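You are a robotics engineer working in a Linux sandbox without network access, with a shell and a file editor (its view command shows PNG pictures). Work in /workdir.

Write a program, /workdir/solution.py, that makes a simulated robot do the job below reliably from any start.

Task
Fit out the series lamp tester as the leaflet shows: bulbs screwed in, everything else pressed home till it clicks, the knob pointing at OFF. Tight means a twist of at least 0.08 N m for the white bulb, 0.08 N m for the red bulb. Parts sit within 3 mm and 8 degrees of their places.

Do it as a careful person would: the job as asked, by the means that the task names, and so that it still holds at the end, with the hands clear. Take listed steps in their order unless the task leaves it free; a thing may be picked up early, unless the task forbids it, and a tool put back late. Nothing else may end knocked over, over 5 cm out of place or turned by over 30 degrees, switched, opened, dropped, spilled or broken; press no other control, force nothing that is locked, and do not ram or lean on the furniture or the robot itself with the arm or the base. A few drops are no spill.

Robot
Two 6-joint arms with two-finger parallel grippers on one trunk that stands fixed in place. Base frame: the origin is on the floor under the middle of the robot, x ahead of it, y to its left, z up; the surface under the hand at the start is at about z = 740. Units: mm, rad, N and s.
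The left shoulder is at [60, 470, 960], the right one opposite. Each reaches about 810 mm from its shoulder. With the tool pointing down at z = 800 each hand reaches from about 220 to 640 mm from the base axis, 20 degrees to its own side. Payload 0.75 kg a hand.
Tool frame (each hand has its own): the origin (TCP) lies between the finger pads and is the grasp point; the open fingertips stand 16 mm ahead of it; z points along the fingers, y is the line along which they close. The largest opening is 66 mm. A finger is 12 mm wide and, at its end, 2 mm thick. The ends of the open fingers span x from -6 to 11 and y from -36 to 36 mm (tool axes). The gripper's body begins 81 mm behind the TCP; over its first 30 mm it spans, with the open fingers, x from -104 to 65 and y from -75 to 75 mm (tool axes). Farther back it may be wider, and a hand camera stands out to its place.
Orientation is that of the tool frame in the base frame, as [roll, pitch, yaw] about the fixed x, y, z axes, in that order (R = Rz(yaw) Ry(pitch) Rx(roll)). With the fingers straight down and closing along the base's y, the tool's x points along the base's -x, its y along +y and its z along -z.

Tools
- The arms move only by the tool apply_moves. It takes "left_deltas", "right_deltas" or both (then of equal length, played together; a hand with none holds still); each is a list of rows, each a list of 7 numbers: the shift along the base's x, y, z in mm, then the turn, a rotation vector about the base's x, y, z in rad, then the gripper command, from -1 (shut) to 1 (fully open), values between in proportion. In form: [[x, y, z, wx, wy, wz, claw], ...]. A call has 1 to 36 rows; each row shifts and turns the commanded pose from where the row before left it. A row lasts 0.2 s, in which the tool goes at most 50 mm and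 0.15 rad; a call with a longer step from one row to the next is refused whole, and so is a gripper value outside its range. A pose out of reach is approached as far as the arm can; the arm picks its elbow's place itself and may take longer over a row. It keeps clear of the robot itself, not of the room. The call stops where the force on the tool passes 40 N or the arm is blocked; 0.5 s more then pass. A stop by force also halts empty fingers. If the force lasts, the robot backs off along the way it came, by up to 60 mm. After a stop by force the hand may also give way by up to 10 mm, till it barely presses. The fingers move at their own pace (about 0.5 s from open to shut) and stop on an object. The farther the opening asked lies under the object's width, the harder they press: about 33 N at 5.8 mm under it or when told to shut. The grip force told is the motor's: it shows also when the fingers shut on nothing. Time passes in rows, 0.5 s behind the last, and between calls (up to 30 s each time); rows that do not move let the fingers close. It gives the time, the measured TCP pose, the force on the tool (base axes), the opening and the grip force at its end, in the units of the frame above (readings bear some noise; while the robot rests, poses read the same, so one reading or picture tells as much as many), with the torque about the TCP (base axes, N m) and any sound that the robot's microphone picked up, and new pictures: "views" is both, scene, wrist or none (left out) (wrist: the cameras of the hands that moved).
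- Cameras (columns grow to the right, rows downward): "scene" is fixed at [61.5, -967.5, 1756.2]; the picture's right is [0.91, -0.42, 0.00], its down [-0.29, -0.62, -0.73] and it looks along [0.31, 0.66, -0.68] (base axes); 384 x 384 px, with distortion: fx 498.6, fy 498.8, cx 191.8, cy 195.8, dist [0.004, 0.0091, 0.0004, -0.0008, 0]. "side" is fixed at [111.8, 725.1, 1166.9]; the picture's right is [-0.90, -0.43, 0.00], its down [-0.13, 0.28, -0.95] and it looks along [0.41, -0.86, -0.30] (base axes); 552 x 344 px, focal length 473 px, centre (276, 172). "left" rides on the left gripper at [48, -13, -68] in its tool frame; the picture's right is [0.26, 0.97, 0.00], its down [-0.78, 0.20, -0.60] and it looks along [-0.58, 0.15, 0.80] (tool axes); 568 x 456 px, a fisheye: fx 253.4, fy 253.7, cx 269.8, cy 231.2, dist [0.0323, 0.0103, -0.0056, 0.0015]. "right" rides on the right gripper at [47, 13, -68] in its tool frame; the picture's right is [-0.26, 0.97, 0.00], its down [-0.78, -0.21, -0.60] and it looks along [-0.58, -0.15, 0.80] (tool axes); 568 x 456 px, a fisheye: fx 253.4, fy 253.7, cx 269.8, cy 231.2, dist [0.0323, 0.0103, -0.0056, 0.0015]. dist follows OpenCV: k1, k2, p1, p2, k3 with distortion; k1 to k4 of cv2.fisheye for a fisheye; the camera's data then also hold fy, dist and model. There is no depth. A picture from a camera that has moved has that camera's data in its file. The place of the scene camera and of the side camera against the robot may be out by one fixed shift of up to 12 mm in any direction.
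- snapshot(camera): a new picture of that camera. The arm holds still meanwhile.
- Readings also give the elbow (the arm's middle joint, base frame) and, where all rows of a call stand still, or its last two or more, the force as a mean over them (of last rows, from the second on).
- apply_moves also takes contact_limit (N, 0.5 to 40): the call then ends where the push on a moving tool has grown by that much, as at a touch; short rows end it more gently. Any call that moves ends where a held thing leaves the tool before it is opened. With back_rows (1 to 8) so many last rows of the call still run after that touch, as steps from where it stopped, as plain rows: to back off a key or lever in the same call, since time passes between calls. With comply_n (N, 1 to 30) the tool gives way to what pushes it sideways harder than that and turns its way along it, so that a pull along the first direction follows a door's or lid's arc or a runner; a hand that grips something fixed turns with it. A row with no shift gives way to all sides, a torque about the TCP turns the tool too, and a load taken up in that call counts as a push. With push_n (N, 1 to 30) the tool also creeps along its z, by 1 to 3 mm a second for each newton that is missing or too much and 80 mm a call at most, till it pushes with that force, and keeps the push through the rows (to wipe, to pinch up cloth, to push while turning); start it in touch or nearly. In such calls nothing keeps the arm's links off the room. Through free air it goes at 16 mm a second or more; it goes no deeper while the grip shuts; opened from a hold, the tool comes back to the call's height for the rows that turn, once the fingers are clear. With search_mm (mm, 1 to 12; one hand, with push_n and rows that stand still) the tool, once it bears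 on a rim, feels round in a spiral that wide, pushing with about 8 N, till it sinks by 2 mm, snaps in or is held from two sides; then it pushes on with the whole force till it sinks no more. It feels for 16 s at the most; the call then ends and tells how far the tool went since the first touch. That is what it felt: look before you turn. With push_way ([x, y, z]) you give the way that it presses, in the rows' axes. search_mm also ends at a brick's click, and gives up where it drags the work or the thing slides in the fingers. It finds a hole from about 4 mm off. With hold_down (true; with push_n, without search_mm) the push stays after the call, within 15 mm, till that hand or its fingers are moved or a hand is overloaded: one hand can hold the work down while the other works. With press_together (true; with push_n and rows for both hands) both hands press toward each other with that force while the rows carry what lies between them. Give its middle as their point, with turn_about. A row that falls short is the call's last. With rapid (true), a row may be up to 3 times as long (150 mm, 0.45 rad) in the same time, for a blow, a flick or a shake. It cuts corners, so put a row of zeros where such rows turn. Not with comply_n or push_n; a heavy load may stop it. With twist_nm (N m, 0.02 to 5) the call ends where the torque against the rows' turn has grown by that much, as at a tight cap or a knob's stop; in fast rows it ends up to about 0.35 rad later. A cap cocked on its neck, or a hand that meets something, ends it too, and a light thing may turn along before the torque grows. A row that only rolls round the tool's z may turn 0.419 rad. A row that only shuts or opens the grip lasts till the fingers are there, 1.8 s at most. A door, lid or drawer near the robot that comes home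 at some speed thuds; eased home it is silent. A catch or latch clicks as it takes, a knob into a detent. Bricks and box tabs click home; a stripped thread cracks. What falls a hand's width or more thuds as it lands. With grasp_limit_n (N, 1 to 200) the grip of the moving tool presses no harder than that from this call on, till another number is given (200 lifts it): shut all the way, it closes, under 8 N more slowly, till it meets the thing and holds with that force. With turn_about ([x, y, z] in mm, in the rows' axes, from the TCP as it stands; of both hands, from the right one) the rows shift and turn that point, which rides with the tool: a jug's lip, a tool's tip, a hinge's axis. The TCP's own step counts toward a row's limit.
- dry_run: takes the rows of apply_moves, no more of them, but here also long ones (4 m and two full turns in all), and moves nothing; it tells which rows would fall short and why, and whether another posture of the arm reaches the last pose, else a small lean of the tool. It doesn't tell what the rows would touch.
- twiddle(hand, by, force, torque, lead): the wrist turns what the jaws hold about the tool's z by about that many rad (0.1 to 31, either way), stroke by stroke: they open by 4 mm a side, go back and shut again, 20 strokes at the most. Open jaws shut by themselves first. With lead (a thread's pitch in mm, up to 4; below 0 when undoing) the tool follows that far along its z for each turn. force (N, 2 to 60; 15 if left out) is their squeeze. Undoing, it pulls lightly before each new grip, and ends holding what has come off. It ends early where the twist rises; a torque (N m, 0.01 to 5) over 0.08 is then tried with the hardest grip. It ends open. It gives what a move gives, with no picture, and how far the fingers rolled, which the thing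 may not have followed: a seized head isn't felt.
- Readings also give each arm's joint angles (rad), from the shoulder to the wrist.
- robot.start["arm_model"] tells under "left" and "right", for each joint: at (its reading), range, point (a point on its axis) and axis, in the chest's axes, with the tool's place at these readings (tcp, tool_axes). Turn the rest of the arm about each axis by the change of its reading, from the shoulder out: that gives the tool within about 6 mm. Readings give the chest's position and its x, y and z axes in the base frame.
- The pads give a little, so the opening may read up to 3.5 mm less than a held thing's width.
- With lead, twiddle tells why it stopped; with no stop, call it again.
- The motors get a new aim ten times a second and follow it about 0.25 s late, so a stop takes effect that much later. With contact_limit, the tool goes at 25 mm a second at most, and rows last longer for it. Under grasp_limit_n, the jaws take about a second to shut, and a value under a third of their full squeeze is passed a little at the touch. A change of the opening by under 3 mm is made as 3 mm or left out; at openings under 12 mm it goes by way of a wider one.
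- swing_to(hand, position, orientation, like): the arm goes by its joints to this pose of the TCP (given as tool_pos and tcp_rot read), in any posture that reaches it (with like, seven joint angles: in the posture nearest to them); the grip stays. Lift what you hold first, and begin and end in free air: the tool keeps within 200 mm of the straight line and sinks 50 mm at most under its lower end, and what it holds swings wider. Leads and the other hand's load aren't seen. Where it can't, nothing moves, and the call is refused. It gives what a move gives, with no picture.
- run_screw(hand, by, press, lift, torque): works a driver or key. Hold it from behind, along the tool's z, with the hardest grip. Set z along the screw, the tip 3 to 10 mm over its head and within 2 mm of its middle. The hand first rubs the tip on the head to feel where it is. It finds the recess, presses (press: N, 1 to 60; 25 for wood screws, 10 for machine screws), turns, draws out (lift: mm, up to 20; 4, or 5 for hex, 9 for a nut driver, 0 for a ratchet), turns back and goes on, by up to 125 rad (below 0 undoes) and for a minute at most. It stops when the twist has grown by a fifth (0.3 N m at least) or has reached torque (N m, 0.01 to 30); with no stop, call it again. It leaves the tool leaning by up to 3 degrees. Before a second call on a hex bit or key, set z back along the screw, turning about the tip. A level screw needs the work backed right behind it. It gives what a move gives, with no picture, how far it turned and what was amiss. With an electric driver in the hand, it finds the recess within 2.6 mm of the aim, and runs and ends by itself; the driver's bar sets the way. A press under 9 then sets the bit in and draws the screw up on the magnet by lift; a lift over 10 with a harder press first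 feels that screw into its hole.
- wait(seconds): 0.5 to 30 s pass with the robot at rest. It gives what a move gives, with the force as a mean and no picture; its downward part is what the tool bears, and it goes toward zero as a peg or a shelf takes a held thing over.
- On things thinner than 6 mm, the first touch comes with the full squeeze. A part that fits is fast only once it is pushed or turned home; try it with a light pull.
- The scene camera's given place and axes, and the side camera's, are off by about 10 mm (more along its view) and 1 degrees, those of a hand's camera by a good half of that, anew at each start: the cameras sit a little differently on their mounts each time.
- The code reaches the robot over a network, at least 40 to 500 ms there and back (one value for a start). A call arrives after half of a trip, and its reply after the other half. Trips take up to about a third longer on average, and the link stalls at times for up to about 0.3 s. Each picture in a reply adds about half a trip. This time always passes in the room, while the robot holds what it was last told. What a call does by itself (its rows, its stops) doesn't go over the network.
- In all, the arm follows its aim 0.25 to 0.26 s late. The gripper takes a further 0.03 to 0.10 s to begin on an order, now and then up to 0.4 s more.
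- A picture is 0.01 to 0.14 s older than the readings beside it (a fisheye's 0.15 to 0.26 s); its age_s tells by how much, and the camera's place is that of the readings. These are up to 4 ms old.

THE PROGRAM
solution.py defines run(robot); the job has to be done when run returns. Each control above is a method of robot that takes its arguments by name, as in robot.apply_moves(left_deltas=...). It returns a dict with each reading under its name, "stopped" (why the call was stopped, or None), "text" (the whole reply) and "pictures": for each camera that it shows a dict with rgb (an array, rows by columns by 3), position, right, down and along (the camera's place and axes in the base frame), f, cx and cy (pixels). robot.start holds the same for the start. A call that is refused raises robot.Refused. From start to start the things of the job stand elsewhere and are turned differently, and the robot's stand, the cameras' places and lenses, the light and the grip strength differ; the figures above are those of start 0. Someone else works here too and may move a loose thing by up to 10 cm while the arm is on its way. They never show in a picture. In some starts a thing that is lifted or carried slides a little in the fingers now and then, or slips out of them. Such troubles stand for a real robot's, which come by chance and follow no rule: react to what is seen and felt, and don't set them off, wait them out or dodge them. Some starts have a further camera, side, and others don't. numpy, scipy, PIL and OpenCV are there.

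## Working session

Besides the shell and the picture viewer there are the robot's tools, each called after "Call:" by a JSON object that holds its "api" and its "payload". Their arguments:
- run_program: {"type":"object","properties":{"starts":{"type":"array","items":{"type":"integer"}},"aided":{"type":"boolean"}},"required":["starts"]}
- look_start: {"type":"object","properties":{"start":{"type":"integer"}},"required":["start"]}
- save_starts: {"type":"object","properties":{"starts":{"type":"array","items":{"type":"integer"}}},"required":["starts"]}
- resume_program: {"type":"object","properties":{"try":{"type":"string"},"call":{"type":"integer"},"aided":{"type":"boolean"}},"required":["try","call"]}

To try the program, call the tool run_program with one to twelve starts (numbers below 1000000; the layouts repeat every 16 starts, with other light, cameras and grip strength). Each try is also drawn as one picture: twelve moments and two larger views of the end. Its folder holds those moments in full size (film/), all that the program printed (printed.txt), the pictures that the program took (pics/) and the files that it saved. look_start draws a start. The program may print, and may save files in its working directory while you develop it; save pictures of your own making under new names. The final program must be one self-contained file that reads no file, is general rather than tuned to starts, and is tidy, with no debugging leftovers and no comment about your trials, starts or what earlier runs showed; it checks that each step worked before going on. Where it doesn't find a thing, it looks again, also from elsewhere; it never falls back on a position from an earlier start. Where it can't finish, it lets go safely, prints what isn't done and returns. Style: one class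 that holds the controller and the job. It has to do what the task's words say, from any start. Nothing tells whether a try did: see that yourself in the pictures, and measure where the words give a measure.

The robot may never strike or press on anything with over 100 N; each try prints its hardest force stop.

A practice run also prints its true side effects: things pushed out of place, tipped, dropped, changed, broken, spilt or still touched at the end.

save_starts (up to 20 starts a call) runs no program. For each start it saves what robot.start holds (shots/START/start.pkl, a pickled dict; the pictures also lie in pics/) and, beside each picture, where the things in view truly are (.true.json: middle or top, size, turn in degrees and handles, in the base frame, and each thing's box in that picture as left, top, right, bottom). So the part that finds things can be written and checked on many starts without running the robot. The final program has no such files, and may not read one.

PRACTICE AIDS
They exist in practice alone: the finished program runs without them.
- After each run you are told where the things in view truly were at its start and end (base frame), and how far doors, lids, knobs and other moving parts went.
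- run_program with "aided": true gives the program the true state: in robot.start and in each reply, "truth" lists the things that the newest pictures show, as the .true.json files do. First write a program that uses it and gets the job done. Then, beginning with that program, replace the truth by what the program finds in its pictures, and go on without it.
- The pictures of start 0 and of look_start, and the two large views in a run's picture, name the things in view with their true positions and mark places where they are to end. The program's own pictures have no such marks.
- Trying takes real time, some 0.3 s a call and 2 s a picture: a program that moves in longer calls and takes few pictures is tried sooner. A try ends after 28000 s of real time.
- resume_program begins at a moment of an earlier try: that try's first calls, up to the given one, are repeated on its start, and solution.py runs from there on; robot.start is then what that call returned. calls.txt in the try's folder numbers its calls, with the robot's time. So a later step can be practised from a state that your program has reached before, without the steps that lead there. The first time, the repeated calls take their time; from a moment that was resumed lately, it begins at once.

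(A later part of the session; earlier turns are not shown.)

```bash
cd /workdir; ls; wc -l src/*.py
```

```text
__pycache__
build.sh
dev.py
exp2.py
exp3.py
exp4.py
exp5.py
exp6.py
explore_lib.py
fitbench.py
fitfinger.py
fitpaints.py
fitparts.py
mon.py
pics
runs
sfm.py
shots
solution.py
src
start0
survey.py
t1.py
t10.py
t11.py
t12.py
t13.py
t14.py
t15.py
t16.py
t17.py
t18.py
t19.py
t2.py
t20.py
t21.py
t22.py
t23.py
t24.py
t25.py
t26.py
t27.py
t28.py
t29.py
t3.py
t30.py
t4.py
t5.py
t6.py
t7.py
t8.py
t9.py
tap.py
v
  145 src/a_kin.py
   33 src/b_cam.py
  193 src/c_shapes.py
  121 src/d_world.py
   63 src/e_hand.py
  241 src/f_vision.py
  238 src/g_find.py
   90 src/h_space.py
   81 src/i_arm.py
   77 src/j_plan.py
  371 src/m_job.py
 1653 total
```

```bash
cd /workdir; cat runs/011_start0/printed.txt; cat exp6.py
```

```text
MB 278 16.091149272 [('green capacitor', array([-171.,  196.,   17.])), ('blue capacitor', array([-146.,  131.,   19.])), ('yellow capacitor', array([-84., 250.,  22.])), ('red bulb', array([121., 294.,  30.])), ('lens', array([ -34., -373.,    6.])), ('fuse', array([  70., -300.,   34.])), ('white bulb', array([ 16., 289.,  32.])), ('fuse', array([ 107., -377.,   16.])), ('link', array([-117., -372.,   10.])), ('link', array([  38., -335.,   15.])), ('knob', array([ -59., -294.,   18.])), ('link', array([ 193., -129.,   11.]))]
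== lens
True
right 18 [[-0.25 -0.43 -0.87]
 [ 1.92  3.32 14.64]] True
before the grip [ 0.07 -0.22  0.48  0.    0.01  0.  ] 0.68
at the grip [-0.12  0.34  0.21] 0.003906957870362119
gap 16.7 18
in hand [ 0.31  0.89 -1.13 -0.   -0.02  0.  ] 0.77 0.58
in hand [-0.11 -0.08  0.42 -0.    0.01  0.  ] 0.51 0.49
in hand [-0.03 -0.07  0.08 -0.   -0.    0.  ] 0.55 0.44
above #84 foot [ 1.37 -5.09 10.69] rot [-0.7 -0.  -0.2] F [1.03, 0.72, 2.53] gap 16.7  []
settle #85 foot [-1.34  0.18  8.2 ] rot [-0.2  0.2 -0.2] F [-5.01, -5.49, 1.3] gap 16.7  []
settle #86 foot [-1.46  0.25  5.31] rot [0.1 0.2 0.1] F [4.83, 4.69, -1.26] gap 16.7  []
settle #87 foot [-0.85 -0.33  7.69] rot [-0.3  0.2  0.1] F [0.65, 1.4, -2.88] gap 16.7  []
settle #88 foot [0.14 0.52 9.96] rot [ 0.  -0.   0.2] F [5.83, 6.42, -1.71] gap 16.7  []
down #89 foot [-0.01 -0.36  8.25] rot [-0.2 -0.3 -0.1] F [-2.47, -0.74, 4.42] gap 16.7  []
search #90 foot [ 4.55 -0.03  4.26] rot [ 1.8 -1.5  0.2] F [-1.59, -0.3, 8.95] gap 16.7  ['the right tool went since the first touch: [4.2, -0.3, -4.1]']
push #91 foot [ 8.93  0.72 -1.98] rot [ 1.7 -2.7  0.2] F [-11.95, -6.85, 20.9] gap 16.7  []
in hand [-0.01 -0.01 -0.01  0.   -0.   -0.  ] 0.0 0.4
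after #93 foot [ 8.87  0.61 -1.98] rot [ 1.7 -2.8  0.2] F [-11.16, -6.87, 22.1] gap 16.7  []
open #94  F [-2.75, -2.51, 0.31] gap 26.5  []
seen [-2.7   0.17  0.95 -0.    0.05  0.  ] 0.16358281589440443
== knob
True
right 31 [[ 0.   0.  -1. ]
 [-2.5 -0.  13. ]] True
before the grip [ 0.25  0.12  0.11 -0.01 -0.    0.01] 0.59
at the grip [ 0.59  1.3  -0.71] 0.012109379092634263
gap 30.9 31
in hand [-1.47 -0.9  -0.44 -0.    0.03 -0.01] 0.55 0.57
in hand [-0.11 -0.03  0.07  0.   -0.   -0.  ] 0.57 0.6
in hand [-0.07 -0.02  0.17 -0.    0.   -0.  ] 0.53 0.58
above #118 foot [ 2.2   0.06 16.65] rot [-0.1 -0.2  0.3] F [-4.89, -3.05, 0.44] gap 30.9  []
settle #119 foot [ 0.86  0.09 15.73] rot [-0.   0.1  0.1] F [3.5, 2.78, -0.64] gap 30.9  []
settle #120 foot [-0.55 -0.25 12.3 ] rot [ 0.1  0.1 -0.2] F [5.24, 2.89, -0.77] gap 30.9  []
settle #121 foot [ 0.1  -0.74 15.36] rot [-0.3  0.1 -0.1] F [0.18, -0.19, -1.62] gap 30.9  []
settle #122 foot [-0.03 -0.04 13.53] rot [-0.1 -0.1 -0.1] F [5.71, 3.31, -1.49] gap 30.9  []
down #123 foot [-0.54  0.01 12.21] rot [ 0.  -0.1 -0.1] F [-3.85, -2.24, 2.04] gap 30.9  []
search #124 foot [-0.96  1.99  0.83] rot [ 1.1 -0.9  0.9] F [-2.23, -0.95, 8.5] gap 30.9 stopped in row 3 (right hand): it sank and bears again, or is held from two sides; the commanded pose is now the measured one ['the right tool went since the first touch: [-0.9, 0.5, -10.3]', 'stopped in row 3 (right hand): it sank and bears again, or is held from two sides; the commanded pose is now the measured one']
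push #125 foot [ 1.17  1.94 -3.43] rot [ 1.5 -1.6  0.7] F [-9.27, -6.34, 19.43] gap 30.9  ['heard: snap']
in hand [ 0.19 -0.14 -0.06 -0.   -0.   -0.  ] 0.04 0.56
after #127 foot [ 1.27  2.02 -3.33] rot [ 1.5 -1.5  0.8] F [-11.3, -7.69, 23.58] gap 30.9  []
open #128  F [-10.94, -6.82, 23.82] gap 39.1 stopped in row 1 (right hand): the force on the tool passed its limit at 40 N (the readings are from after the stop); the commanded pose is now the measured one ['stops so far: 1, the hardest at 40 N', 'stopped in row 1 (right hand): the force on the tool passed its limit at 40 N (the readings are from after the stop); the commanded pose is now the measured one']
seen [ 0.23  0.11  0.57 -0.02  0.    0.04] 0.555553101798492
== link
True
right 33 [[-1.   0.   0. ]
 [14.  -0.  -4.5]] False
== fuse
True
right 22 [[ 0.5  -0.   -0.87]
 [-1.33  0.   12.31]] True
before the grip [-0.09  0.02 -0.32  0.01  0.01  0.  ] 0.89
at the grip [ 0.03  0.23 -0.06] 0.005706010400789199
gap 20.7 22
in hand [ 0.69  0.33 -0.74  0.01  0.01  0.  ] 0.73 0.49
in hand [ 0.09  0.06 -0.17 -0.    0.    0.  ] 0.51 0.58
in hand [-0.11 -0.06  0.12  0.    0.   -0.  ] 0.51 0.48
above #154 foot [-1.64 -1.77 13.06] rot [-0.4  0.3  0.2] F [0.79, 1.07, 4.3] gap 20.7  ['stops so far: 1, the hardest at 40 N']
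settle #155 foot [-1.01 -0.61 14.05] rot [-0.1  0.4 -0.1] F [-5.14, -4.21, 0.07] gap 20.7  ['stops so far: 1, the hardest at 40 N']
settle #156 foot [ 0.03 -1.05 14.46] rot [-0.2  0.1 -0. ] F [3.93, 3.1, -1.02] gap 20.7  ['stops so far: 1, the hardest at 40 N']
settle #157 foot [-0.66  0.35 12.39] rot [0.1 0.3 0.1] F [4.8, 3.71, -1.42] gap 20.7  ['stops so far: 1, the hardest at 40 N']
settle #158 foot [-1.78 -0.93 12.28] rot [-0.3  0.4 -0.1] F [2.09, 1.95, -1.52] gap 20.7  ['stops so far: 1, the hardest at 40 N']
down #159 foot [ 0.59  0.02 12.6 ] rot [-0.2 -0.5  0.1] F [-1.28, -0.25, 5.0] gap 20.7  ['stops so far: 1, the hardest at 40 N']
search #160 foot [1.33 0.2  5.68] rot [ 0.7 -3.7 -0.7] F [-2.92, -1.06, 8.97] gap 20.7 stopped in row 3 (right hand): it sank and bears again, or is held from two sides; the commanded pose is now the measured one ['the right tool went since the first touch: [-1.2, -0.3, -7.1]', 'stops so far: 1, the hardest at 40 N', 'stopped in row 3 (right hand): it sank and bears again, or is held from two sides; the commanded pose is now the measured one']
push #161 foot [4.27 1.07 3.88] rot [ 0.3 -5.3 -0.7] F [-16.22, -9.26, 17.31] gap 21.1  ['stops so far: 1, the hardest at 40 N']
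in hand [ 1.06 -0.28  0.51  0.    0.05 -0.01] 0.4 0.43
after #163 foot [2.45 0.54 3.01] rot [-0.1 -2.6 -0.4] F [-22.84, -13.91, 24.21] gap 21.1  ['stops so far: 1, the hardest at 40 N']
open #164  F [-8.56, -4.92, 14.27] gap 30.6  ['stops so far: 1, the hardest at 40 N']
seen [ 0.5   0.38  1.77 -0.    0.01 -0.01] 0.210799957274939
== green capacitor
True
left 35 [[-0.68 -0.18 -0.71]
 [ 6.49  1.74  3.18]] True
before the grip [ 0.1   0.01 -0.09 -0.    0.01 -0.  ] 0.26
at the grip [-1.11 -0.55  0.38] 0.0069476456082183
gap 33.7 35
in hand [-0.51 -0.36  1.4   0.    0.02  0.  ] 0.22 0.49
in hand [ 0.35  0.31 -0.   -0.01  0.02 -0.01] 0.28 0.5
in hand [ 0.1   0.23  0.06 -0.01  0.01 -0.01] 0.28 0.43
above #186 foot [-2.78  0.71 14.92] rot [-0.5  0.9 -0.2] F [0.29, -0.72, 0.96] gap 33.7  ['stops so far: 1, the hardest at 40 N']
settle #187 foot [-0.83  1.03 13.67] rot [ 0.4  0.1 -0.3] F [-4.86, 5.21, 0.66] gap 33.7  ['stops so far: 1, the hardest at 40 N']
settle #188 foot [ 0.94 -0.67 15.59] rot [-0.1 -0.1  0.3] F [-1.31, 1.1, -1.14] gap 33.7  ['stops so far: 1, the hardest at 40 N']
settle #189 foot [-0.21 -1.24 16.01] rot [-0.2  0.   0.2] F [4.08, -3.62, -1.36] gap 33.7  ['stops so far: 1, the hardest at 40 N']
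settle #190 foot [-1.3   0.34 14.39] rot [ 0.2 -0.  -0.7] F [3.84, -3.49, -1.37] gap 33.7  ['stops so far: 1, the hardest at 40 N']
down #191 foot [-0.24  0.67 11.61] rot [0.  0.1 0.1] F [-2.12, 1.64, 2.18] gap 33.7  ['stops so far: 1, the hardest at 40 N']
search #192 foot [-0.77 -3.6   2.92] rot [-1.8 -0.3  0.6] F [-3.9, 3.28, 8.23] gap 33.7 stopped in row 3 (left hand): it sank and bears again, or is held from two sides; the commanded pose is now the measured one ['the left tool went since the first touch: [-0.2, 0.5, -4.5]', 'stops so far: 1, the hardest at 40 N', 'stopped in row 3 (left hand): it sank and bears again, or is held from two sides; the commanded pose is now the measured one']
push #193 foot [ 1.9  -7.35  2.77] rot [-3.7 -0.8  0.4] F [-14.46, 16.87, 16.98] gap 33.7  ['stops so far: 1, the hardest at 40 N']
in hand [-0.11  0.12 -0.42  0.   -0.01  0.  ] 0.05 0.42
after #195 foot [ 1.17 -6.79  3.07] rot [-3.3 -0.9  0.4] F [-19.16, 22.4, 23.96] gap 33.7  ['stops so far: 1, the hardest at 40 N']
open #196  F [-5.65, 5.99, 9.3] gap 43.9  ['stops so far: 1, the hardest at 40 N']
seen [ 0.29 -1.21 -0.96  0.07  0.    0.  ] 0.1160058254023017
MB 343 22.981868767
import resource
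def show(job,arm,tag,site=None):
    r=job.now; h=arm.name; s=''
    if site is not None:
        T=job.tool(arm)@arm.hold; f=np.array([0,0,arm.load.kind.foot]); s='foot %s rot %s'%(apply(T,f)-apply(site,f),np.degrees(difference(T,site)[3:]).round(1))
    extra=[l for l in r['text'].split('\n') if not l.startswith(('left','right','time','chest','truth','{','[')) and l.strip()]
    print(tag,'#%d'%job.robot.n,s,'F',r.get(h+'_mean force',r[h+'_contact_force']),'gap',job.gap(arm),r['stopped'] or '',str(extra)[:300])
def run(robot):
    job=Job(Tap(robot)); job.get_ready(); print('MB',resource.getrusage(0).ru_maxrss//1024,time.process_time(),[(p.kind.name,p.middle.round()) for p in job.parts])
    for name,k in (('lens',0),('knob',0),('link',0),('fuse',0),('green capacitor',0)):
      try:
        kind=job.kinds[name]; print('==',name)
        part=max([p for p in job.parts if p.kind is kind],key=lambda p:p.pose[2,2]); print(job.inspect(part))
        arm,grip,width,site=job.plan(part,kind.sockets[k]); print(arm.name,width,grip[:3,2:].T,site is None)
        if site is not None: continue
        job.pick(arm,part,grip,width); site,c=job.target_for(arm,kind.sockets[k])
        tool=lambda h:shifted(site,(kind.sink+h)*EZ)@inv(arm.hold)
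        job.travel(arm,arm.posture(tool(25))); job.check_load(arm,1); foot=apply(arm.hold,np.array([0,0,kind.foot]))
        job.slide(arm,tool(5),still=3); job.check_load(arm,1); show(job,arm,'above',site)
        for i in range(4):
            if job.settle(arm,tool(3),foot,(.5,1.5),1): break
            show(job,arm,'settle',site)
        job.slide(arm,tool(-4),2,still=3); show(job,arm,'down',site)
        job.send(arm,[],still=3,push_n=12,push_way=[0,0,-1],search_mm=4); show(job,arm,'search',site)
        job.send(arm,[],still=10,push_n=25,push_way=[0,0,-1]); show(job,arm,'push',site)
        job.send(arm,[],still=3); job.check_load(arm,1); show(job,arm,'after',site)
        job.grip(arm,width+8); arm.load=None; show(job,arm,'open'); job.slide(arm,shifted(job.tool(arm),50*EZ),still=3); part.put(site); job.refresh(); v=job.snap(arm)
        T,f=fine_pose([v]+job.look_round(arm,site[:3,3],170,1),kind,site,job.scenery(part)); print('seen',difference(T,site),f); part.put(T)
      except Trouble as e: print('trouble',e)
    print('MB',resource.getrusage(0).ru_maxrss//1024,time.process_time())
```

```bash
cd /workdir; cat src/m_job.py
```

```text
# ---------------------------------------------------------------- the controller and the job

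TABLE_HEIGHT = 740.0
FRICTION = np.array([0.004, 0.009, 0.005, 0.003, 0.002, 0.002])
PLATFORM = Solid([Box(115, 0, TABLE_HEIGHT, 835, 200, 1400, BLACK)])
EFFORT = np.array([1.0, 1.0, 1.0, 0.5, 0.5, 0.4])


class Trouble(Exception):
    """A step did not work out."""


def pointing(azimuth, lean, roll=0.0):
    """The tool's axes when it leans from straight down toward an azimuth; with no roll its camera hangs below."""
    return rot_z(azimuth) @ rot_y(np.pi - lean) @ rot_z(roll)


class Job:
    def __init__(self, robot):
        self.robot, self.now = robot, robot.start
        self.left, self.right = self.arms = [Arm(name, robot.start) for name in ("left", "right")]
        self.bench, self.kinds = bench(), kinds()
        self.fixed = self.space = Space()
        self.heaps = Heaps(np.zeros_like(Heaps.X))
        self.parts, self.grips, self.active = [], {}, None

    # ------------------------------------------------------------ moving

    def reading(self, arm):
        return arm.chain.inverse(read_pose(self.now, arm.name))

    def posture(self, arm):
        return arm.true_posture(self.reading(arm))

    def tool(self, arm):
        return arm.tool(self.posture(arm))

    def gap(self, arm):
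        return self.now[arm.name + "_finger_gap"]

    def send(self, arm, aims, still=0, **options):
        """Take the arm's aim through these poses of the base frame; tells why the call stopped, if it did."""
        steps = []
        for T in aims:
            step = difference(T, arm.aim)
            n = int(max(np.linalg.norm(step[:3]) / 48, np.linalg.norm(step[3:]) / 0.145)) + 1
            steps += [step / n] * n
            arm.aim = T
        rows = [[*map(float, step), arm.opening / 33 - 1] for step in steps + [np.zeros(6)] * still]
        for k in range(0, len(rows), 36):
            self.now = self.robot.apply_moves(**{arm.name + "_deltas": rows[k:k + 36]}, **options)
            if self.now["stopped"] or "push_n" in options:
                arm.aim, arm.way = read_pose(self.now, arm.name), np.zeros(6)
            if self.now["stopped"]:
                return self.now["stopped"]
        return None

    def follow(self, arm, postures, **options):
        """Go through true postures, leading each joint by what its friction and sag hold it back."""
        last = self.reading(arm)
        lead = arm.chain.inverse(arm.aim) - last - arm.way * FRICTION
        aims = []
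        for q in arm.read_posture(np.array(postures)):
            moving = np.abs(q - last) > 0.0012
            arm.way, last = np.where(moving, np.sign(q - last), arm.way), np.where(moving, q, last)
            aims.append(arm.chain.forward(last + lead + arm.way * FRICTION))
        return self.send(arm, aims, **options)

    def route(self, arm, goal, points):
        """Postures from here to the goal, raised at the shoulder as far as it takes to stay clear."""
        start, best = self.posture(arm), (-np.inf, None)
        for lift in (0.0, 0.06, 0.12, 0.2, 0.3, 0.45, 0.6):
            up = np.array([0, -lift, 0, 0, 0, 0])
            corners = [start, start + up, goal + up, goal] if lift else [start, goal]
            path = np.concatenate([self.stride(arm, a, b) for a, b in zip(corners, corners[1:])])
            fine = np.linspace(np.r_[[start], path[:-1]], path, 4, axis=1).reshape(-1, 6)
            clear = self.clearance(arm.tool(fine), points)
            away = np.minimum(*(np.abs(fine - end) @ EFFORT for end in (start, goal)))
            spare = (clear - np.minimum(min(clear[0], clear[-1]) - 2 + 60 * away, 20)).min()
            if spare >= 0:
                return path
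            best = max(best, (spare, path), key=lambda entry: entry[0])
        if best[0] < -10:
            raise Trouble("no free way")
        return best[1]

    @staticmethod
    def stride(arm, a, b):
        T = arm.chain.forward(np.linspace(a, b, 9))
        steps = np.array([difference(B, A) for A, B in zip(T, T[1:])])
        n = 8 * max(np.linalg.norm(steps[:, :3], axis=1).max() / 38, np.linalg.norm(steps[:, 3:], axis=1).max() / 0.13)
        return np.linspace(a, b, int(max(n, np.abs(b - a).max() / 0.2)) + 2)[1:]

    def outline(self, arm):
        """Points on the hand and on what it holds."""
        load = apply(arm.hold, arm.load.kind.skin[::3]) if arm.load else np.zeros((0, 3))
        return np.r_[finger_points(self.gap(arm))[::2], arm.body, load]

    def clearance(self, tools, points):
        return np.minimum(self.space.clearance(tools, points), self.heaps.clearance(tools, points[::2]).mean(0))

    def refresh(self, without=None):
        """Bring the map of what is in the way up to date."""
        self.space = Space(self.fixed.grid)
        for part in self.parts:
            if part is not without:
                part.patches = part.patches or Space.patches(*part.thing)
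                self.space.add(part.patches)

    def slide(self, arm, goal, step=15.0, **options):
        """Take the tool along a straight line."""
        start = self.tool(arm)
        change = difference(goal, start)
        n = int(max(np.linalg.norm(change[:3]) / step, np.linalg.norm(change[3:]) / 0.1)) + 1
        return self.follow(arm, [arm.posture(nudged(start, change * (k + 1) / n)) for k in range(n)], **options)

    def miss(self, arm, goal, point):
        """How far a point of the tool is from where the goal has it, and the angle between the two poses."""
        tool = self.tool(arm)
        return apply(tool, point) - apply(goal, point), np.linalg.norm(difference(tool, goal)[3:])

    def settle(self, arm, goal, point, within, tries=4):
        """Correct the tool until a point of it is within so many mm (across, and in height) of where the goal has it."""
        for _ in range(tries):
            off, angle = self.miss(arm, goal, point)
            if np.hypot(*off[:2]) < within[0] and abs(off[2]) < within[1] and angle < 0.025:
                return True
            self.slide(arm, goal, still=2)
        return False

    def travel(self, arm, goal):
        if self.active is not arm and self.active is not None:
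            self.park(self.active)
        self.active = arm
        if self.follow(arm, self.route(arm, goal, self.outline(arm)), still=3):
            raise Trouble("the arm was stopped on its way: " + self.now["stopped"])

    def park(self, arm):
        self.active = arm
        self.travel(arm, np.array([0.0, -0.35, 1.55, 0.0, 1.5, 0.0]))
        self.active = None

    def grip(self, arm, opening, **options):
        arm.opening = float(np.clip(opening, 0, 66))
        self.send(arm, [], still=2, **options)

    # ------------------------------------------------------------ looking

    def picture(self, arm):
        """A new picture of the resting hand's camera, and the joint readings that go with it."""
        picture = self.robot.snapshot(camera=arm.name)["pictures"][arm.name]
        return picture["rgb"], arm.chain.inverse(camera_pose(picture) @ inv(arm.given_mount))

    def scenery(self, without=None):
        return [(self.bench, np.eye(4))] + [part.thing for part in self.parts if part is not without]

    def snap(self, arm):
        """Take a picture, place its camera by the bench and learn from that."""
        rgb, reading = self.picture(arm)
        camera, doubt = arm.expect(reading)
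        view = View(rgb, arm.lens, camera, arm.fingers(self.gap(arm)), arm.gain)
        if arm.load:
            arm.load.put(camera @ inv(arm.mount) @ arm.hold)
        spread = np.sqrt(np.diag(doubt))
        information, view.found = locate_camera(view, self.scenery(), 1.0 + spread[:3].max(), 0.003 + spread[3:].max())
        if view.found > 0.15:
            arm.learn(reading, view.camera, information)
            arm.gain = white_balance(view, self.scenery(), arm.casts)
        view.camera = arm.camera(reading, arm.state)[0]
        return view

    def viewpoints(self, arm, target, distance):
        """Postures from which the camera sees the target beside the fingers, and the camera's directions from it."""
        azimuth, lean, roll = combinations(around(12), np.radians([8, 22, 36, 50, 64]), around(12))
        R = pointing(azimuth, lean, roll)
        ways = -R @ unit([-0.33, 0.1 * arm.side, 1.0])
        T = pose(R, target + distance * ways - R @ arm.mount[:3, 3])
        q = arm.posture(T)
        ok = np.flatnonzero((arm.margin(q) > 0.1) & (ways[:, 2] > 0.45))
        ok = ok[self.clearance(T[ok], self.outline(arm)) > 20]
        sight = target + ways[ok, None] * np.arange(40, distance, 8.0)[:, None]
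        ok, sight = ok[self.space.distance(sight).min(1) > 6], sight[self.space.distance(sight).min(1) > 6]
        hidden = np.clip(-self.heaps.clearance(pose(p=sight.reshape(-1, 3)), np.zeros((1, 3)))[0].reshape(sight.shape[:2]).min(1) / 20, 0, 1)
        return q[ok], ways[ok], hidden

    def look(self, arm, target, distance, others=(), apart=0.7):
        """A picture of the target, from as far `apart` from the `others` as is handy; None where it is out of sight."""
        q, ways, hidden = self.viewpoints(arm, target, distance)
        if not len(q):
            return None
        cost = 0.12 * np.abs(q - self.posture(arm)) @ EFFORT + 0.3 * (1 - ways[:, 2]) + hidden
        for view in others:
            cost += np.maximum(apart - np.arccos(np.clip(ways @ unit(view.eye - target), -1, 1)), 0)
        self.travel(arm, q[cost.argmin()])
        return self.snap(arm)

    # ------------------------------------------------------------ getting to know the place

    def find_mount(self, arm):
        """Place the hand's camera by the fingers that it sees."""
        for lean, height in ((65, 390), (80, 430), (50, 390)):
            self.travel(arm, arm.chain.inverse(pose(pointing(0, np.radians(lean)), [540, 400 * arm.side, TABLE_HEIGHT + height])))
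            shots = []
            for opening in (12, 36, 66):
                self.grip(arm, opening)
                shots.append((self.picture(arm)[0], self.gap(arm)))
            mount, found = locate_mount(arm.lens, arm.mount, shots)
            if found > 0.3:
                arm.mount, arm.masks = mount, {}
                return
        raise Trouble("the fingers were not made out")

    def find_bench(self, arm):
        """Find the tester from above and tie the arm to it."""
        for x, y in ((440, 80), (440, -20), (400, 220), (480, 120)):
            reach = pose(pointing(-0.5 * arm.side, 0.35, -0.5 * arm.side), [x, y * arm.side, TABLE_HEIGHT + 270])
            self.travel(arm, arm.chain.inverse(reach))
            rgb, reading = self.picture(arm)
            view = View(rgb, arm.lens, arm.chain.forward(reading) @ arm.mount, arm.fingers(self.gap(arm)), arm.gain)
            match, where = plan_view(view, self.bench, TABLE_HEIGHT)
            if match > 0.2:
                view.camera = inv(where) @ view.camera
                locate_camera(view, self.scenery(), 15, 0.05)
                arm.gain = white_balance(view, self.scenery(), [])
                information, found = locate_camera(view, self.scenery(), 5, 0.02)
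                if found > 0.25:
                    arm.anchor(inv(where))
                    arm.learn(reading, view.camera, information)
                    return
        raise Trouble("the tester was not found")

    def calibrate(self, arm):
        """Look at the tester with the wrist turned in many ways."""
        seen, views = [self.posture(arm)], []
        for k in range(6):
            q = self.viewpoints(arm, np.array([-20, 40 * arm.side, PLATE]), (250, 210)[k % 2])[0]
            if len(q):
                novelty = np.linalg.norm((q[:, None] - np.array(seen)) * [3, 2, 2, 1, 1.5, 0.5], axis=-1).min(1)
                seen.append(q[(np.minimum(novelty, 1.0 + 0.2 * k) - 0.15 * np.abs(q - seen[-1]) @ EFFORT).argmax()])
                self.travel(arm, seen[-1])
                views.append(self.snap(arm))
        return views

    def look_round(self, arm, target, distance, count, apart=0.7):
        views = []
        for _ in range(count):
            views += filter(None, [self.look(arm, np.array(target, float), distance, views, apart)])
        return views

    def get_ready(self):
        """Tie both arms to the bench, and look over the table for the parts and for what is in the way."""
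        self.park(self.right)
        clues = []
        for arm in self.arms:
            self.space, self.heaps = Space(), Heaps(np.zeros_like(Heaps.X))
            self.find_mount(arm)
            self.find_bench(arm)
            if arm is self.left:
                self.fixed.add(Space.patches(self.bench, np.eye(4)) + Space.patches(PLATFORM, arm.frames(arm.state)[0]))
            self.space, self.heaps = self.fixed, Heaps.unseen()
            views = self.calibrate(arm)[-1:]
            for x, y in ((-185, 100), (-130, 320), (90, 300)):
                views += self.look_round(arm, (x, y * arm.side, 20), 290, 2)
            clues += [Clues(view, self.bench) for view in views]
            self.park(arm)
        wanted = [kind for kind in self.kinds.values() for _ in kind.sockets]
        self.parts = find_parts(clues, wanted, ((-300, 260), (-520, 520)), self.scenery(), self.fixed)
        self.heaps = Heaps.carved(clues)
        self.refresh()

    # ------------------------------------------------------------ taking and leaving

    def nearer_arms(self, point):
        return sorted(self.arms, key=lambda arm: np.linalg.norm(apply(arm.frames(arm.state)[0], arm.chain.shoulder) - point))

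    def inspect(self, part):
        """Look at a loose part from close by; tells whether it is still there."""
        self.refresh()
        arm, views, clues = self.nearer_arms(part.middle)[0], [], []
        for count in range(4):
            view = self.look(arm, part.middle, 170, views, 1.0) or self.look(arm, part.middle, 240, views, 1.0)
            if view is None:
                return False
            views.append(view)
            clues.append(Clues(view, self.bench))
            for other in self.parts:
                if other is not part:
                    clues[-1].explain(other)
            if count:
                T, sure = size_up(clues, part.kind, part.middle, self.scenery(part), self.fixed)
                if sure > (0.28, 0.18, 0.08)[count - 1]:
                    part.put(T)
                    return True
        return False

    def spare_sites(self, part):
        """Poses in which the part could be set down on the bare table in front of the board."""
        kind, sites = part.kind, []
        others = np.array([other.middle for other in self.parts if other is not part] + [1e3 * EZ])
        for side in (-220, -75, 75, 220):
            x, y = combinations(np.arange(-230, -160, 10), side + np.arange(-70, 71, 10))
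            spots = np.c_[x, y, 0 * x]
            room = np.minimum(np.linalg.norm(spots[:, None] - others, axis=-1).min(1) - 25, self.heaps.clearance(pose(p=spots), np.zeros((1, 3)))[0])
            best = (np.minimum(room, 90) - 0.25 * np.hypot(x + 190, (y - side) / 2)).argmax()
            if room[best] > kind.size + 10:
                for T in kind.stands:
                    sites += list(pose(rot_z(around(1 if len(kind.spins) > 2 and T[2, 2] > 0.9 else 12)), spots[best]) @ T)
        return np.array(sites).reshape(-1, 4, 4)

    def plan(self, part, socket):
        """The next move of a part toward its socket: the arm, its pose on the part, the jaws' width and the site."""
        kind = part.kind
        grips = self.grips.setdefault(kind.name, None) or Grips(kind)
        self.grips[kind.name] = grips
        self.refresh(part)
        (start,), (turns,) = site_costs(self.arms, kind, grips, part.pose[None], ROOM_TO_TAKE, self.space, self.heaps)
        (goal,), _ = site_costs(self.arms, kind, grips, shifted(socket, kind.sink / 4 * EZ)[None], ROOM_TO_LEAVE, self.space, self.heaps)
        cost, a, g, site = first_move(start, np.zeros((0,) + start.shape), goal, grips.drawbacks)
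        if cost > 2.3:
            sites = self.spare_sites(part)
            spare, _ = site_costs(self.arms, kind, grips, sites, ROOM_TO_TAKE, self.space, self.heaps, 3)
            cost, a, g, site = first_move(start, spare, goal, grips.drawbacks)
        if not np.isfinite(cost):
            raise Trouble("no way to grip it")
        return self.arms[a], kind.spins[turns[a, g]] @ grips.poses[g], grips.widths[g], None if site is None else sites[site]

    def pick(self, arm, part, grip, width):
        """Take the part and lift it."""
        tool = part.pose @ grip
        up = unit(EZ - tool[:3, 1] * tool[2, 1])
        arm.opening = min(width + ROOM_TO_TAKE, 66)
        self.refresh()
        self.travel(arm, arm.posture(shifted(tool, 45 * up)))
        view = self.snap(arm)
        T, found = fine_pose([view], part.kind, part.pose, self.scenery(part), prior=weights(0.7, 0.02))
        print("before the grip", np.round(difference(T, part.pose), 2), round(found, 2))
        if found < 0.15:
            raise Trouble("it is no longer where it was")
        self.refresh(part)
        tool = T @ grip
        self.slide(arm, shifted(tool, 20 * up), still=2)
        self.settle(arm, shifted(tool, 20 * up), TIP, (1.5, 4), 2)
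        self.slide(arm, tool, 7, still=2)
        self.settle(arm, tool, TIP, (1.5, 1.0))
        print("at the grip", *self.miss(arm, tool, TIP))
        self.grip(arm, 0)
        print("gap", self.gap(arm), width)
        arm.load, arm.hold, arm.width = part, inv(self.tool(arm)) @ T, width
        self.slide(arm, shifted(self.tool(arm), 45 * up), 12, still=3)
        self.check_load(arm, 2.5)

    def check_load(self, arm, doubt):
        """See how the part lies in the hand."""
        view, part = self.snap(arm), arm.load
        tool = view.camera @ inv(arm.mount)
        axes = np.kron(np.eye(2), tool[:3, :3])
        prior = axes @ weights(np.array([1, 0.5, 1]) * doubt, np.array([0.015, 0.04, 0.015]) * doubt) @ axes.T
        T, found = fine_pose([view], part.kind, tool @ arm.hold, self.scenery(part), (14, 8, 4, 3) if doubt > 1 else (6, 3), prior)
        print("in hand", np.round(difference(inv(tool) @ T, arm.hold), 3), round(found, 2), round(view.found, 2))
        arm.hold = inv(tool) @ T
        part.put(T)
        return view

    def target_for(self, arm, site):
        """The best pose of the tool that brings the held part to a site, in any of its like turns."""
        kind = arm.load.kind
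        tools = shifted(site, kind.sink / 4 * EZ) @ kind.spins @ inv(arm.hold)
        cost = hardship(arm, tools, arm.width, ROOM_TO_LEAVE, self.space, self.heaps)
        return site @ kind.spins[cost.argmin()], cost.min()
```

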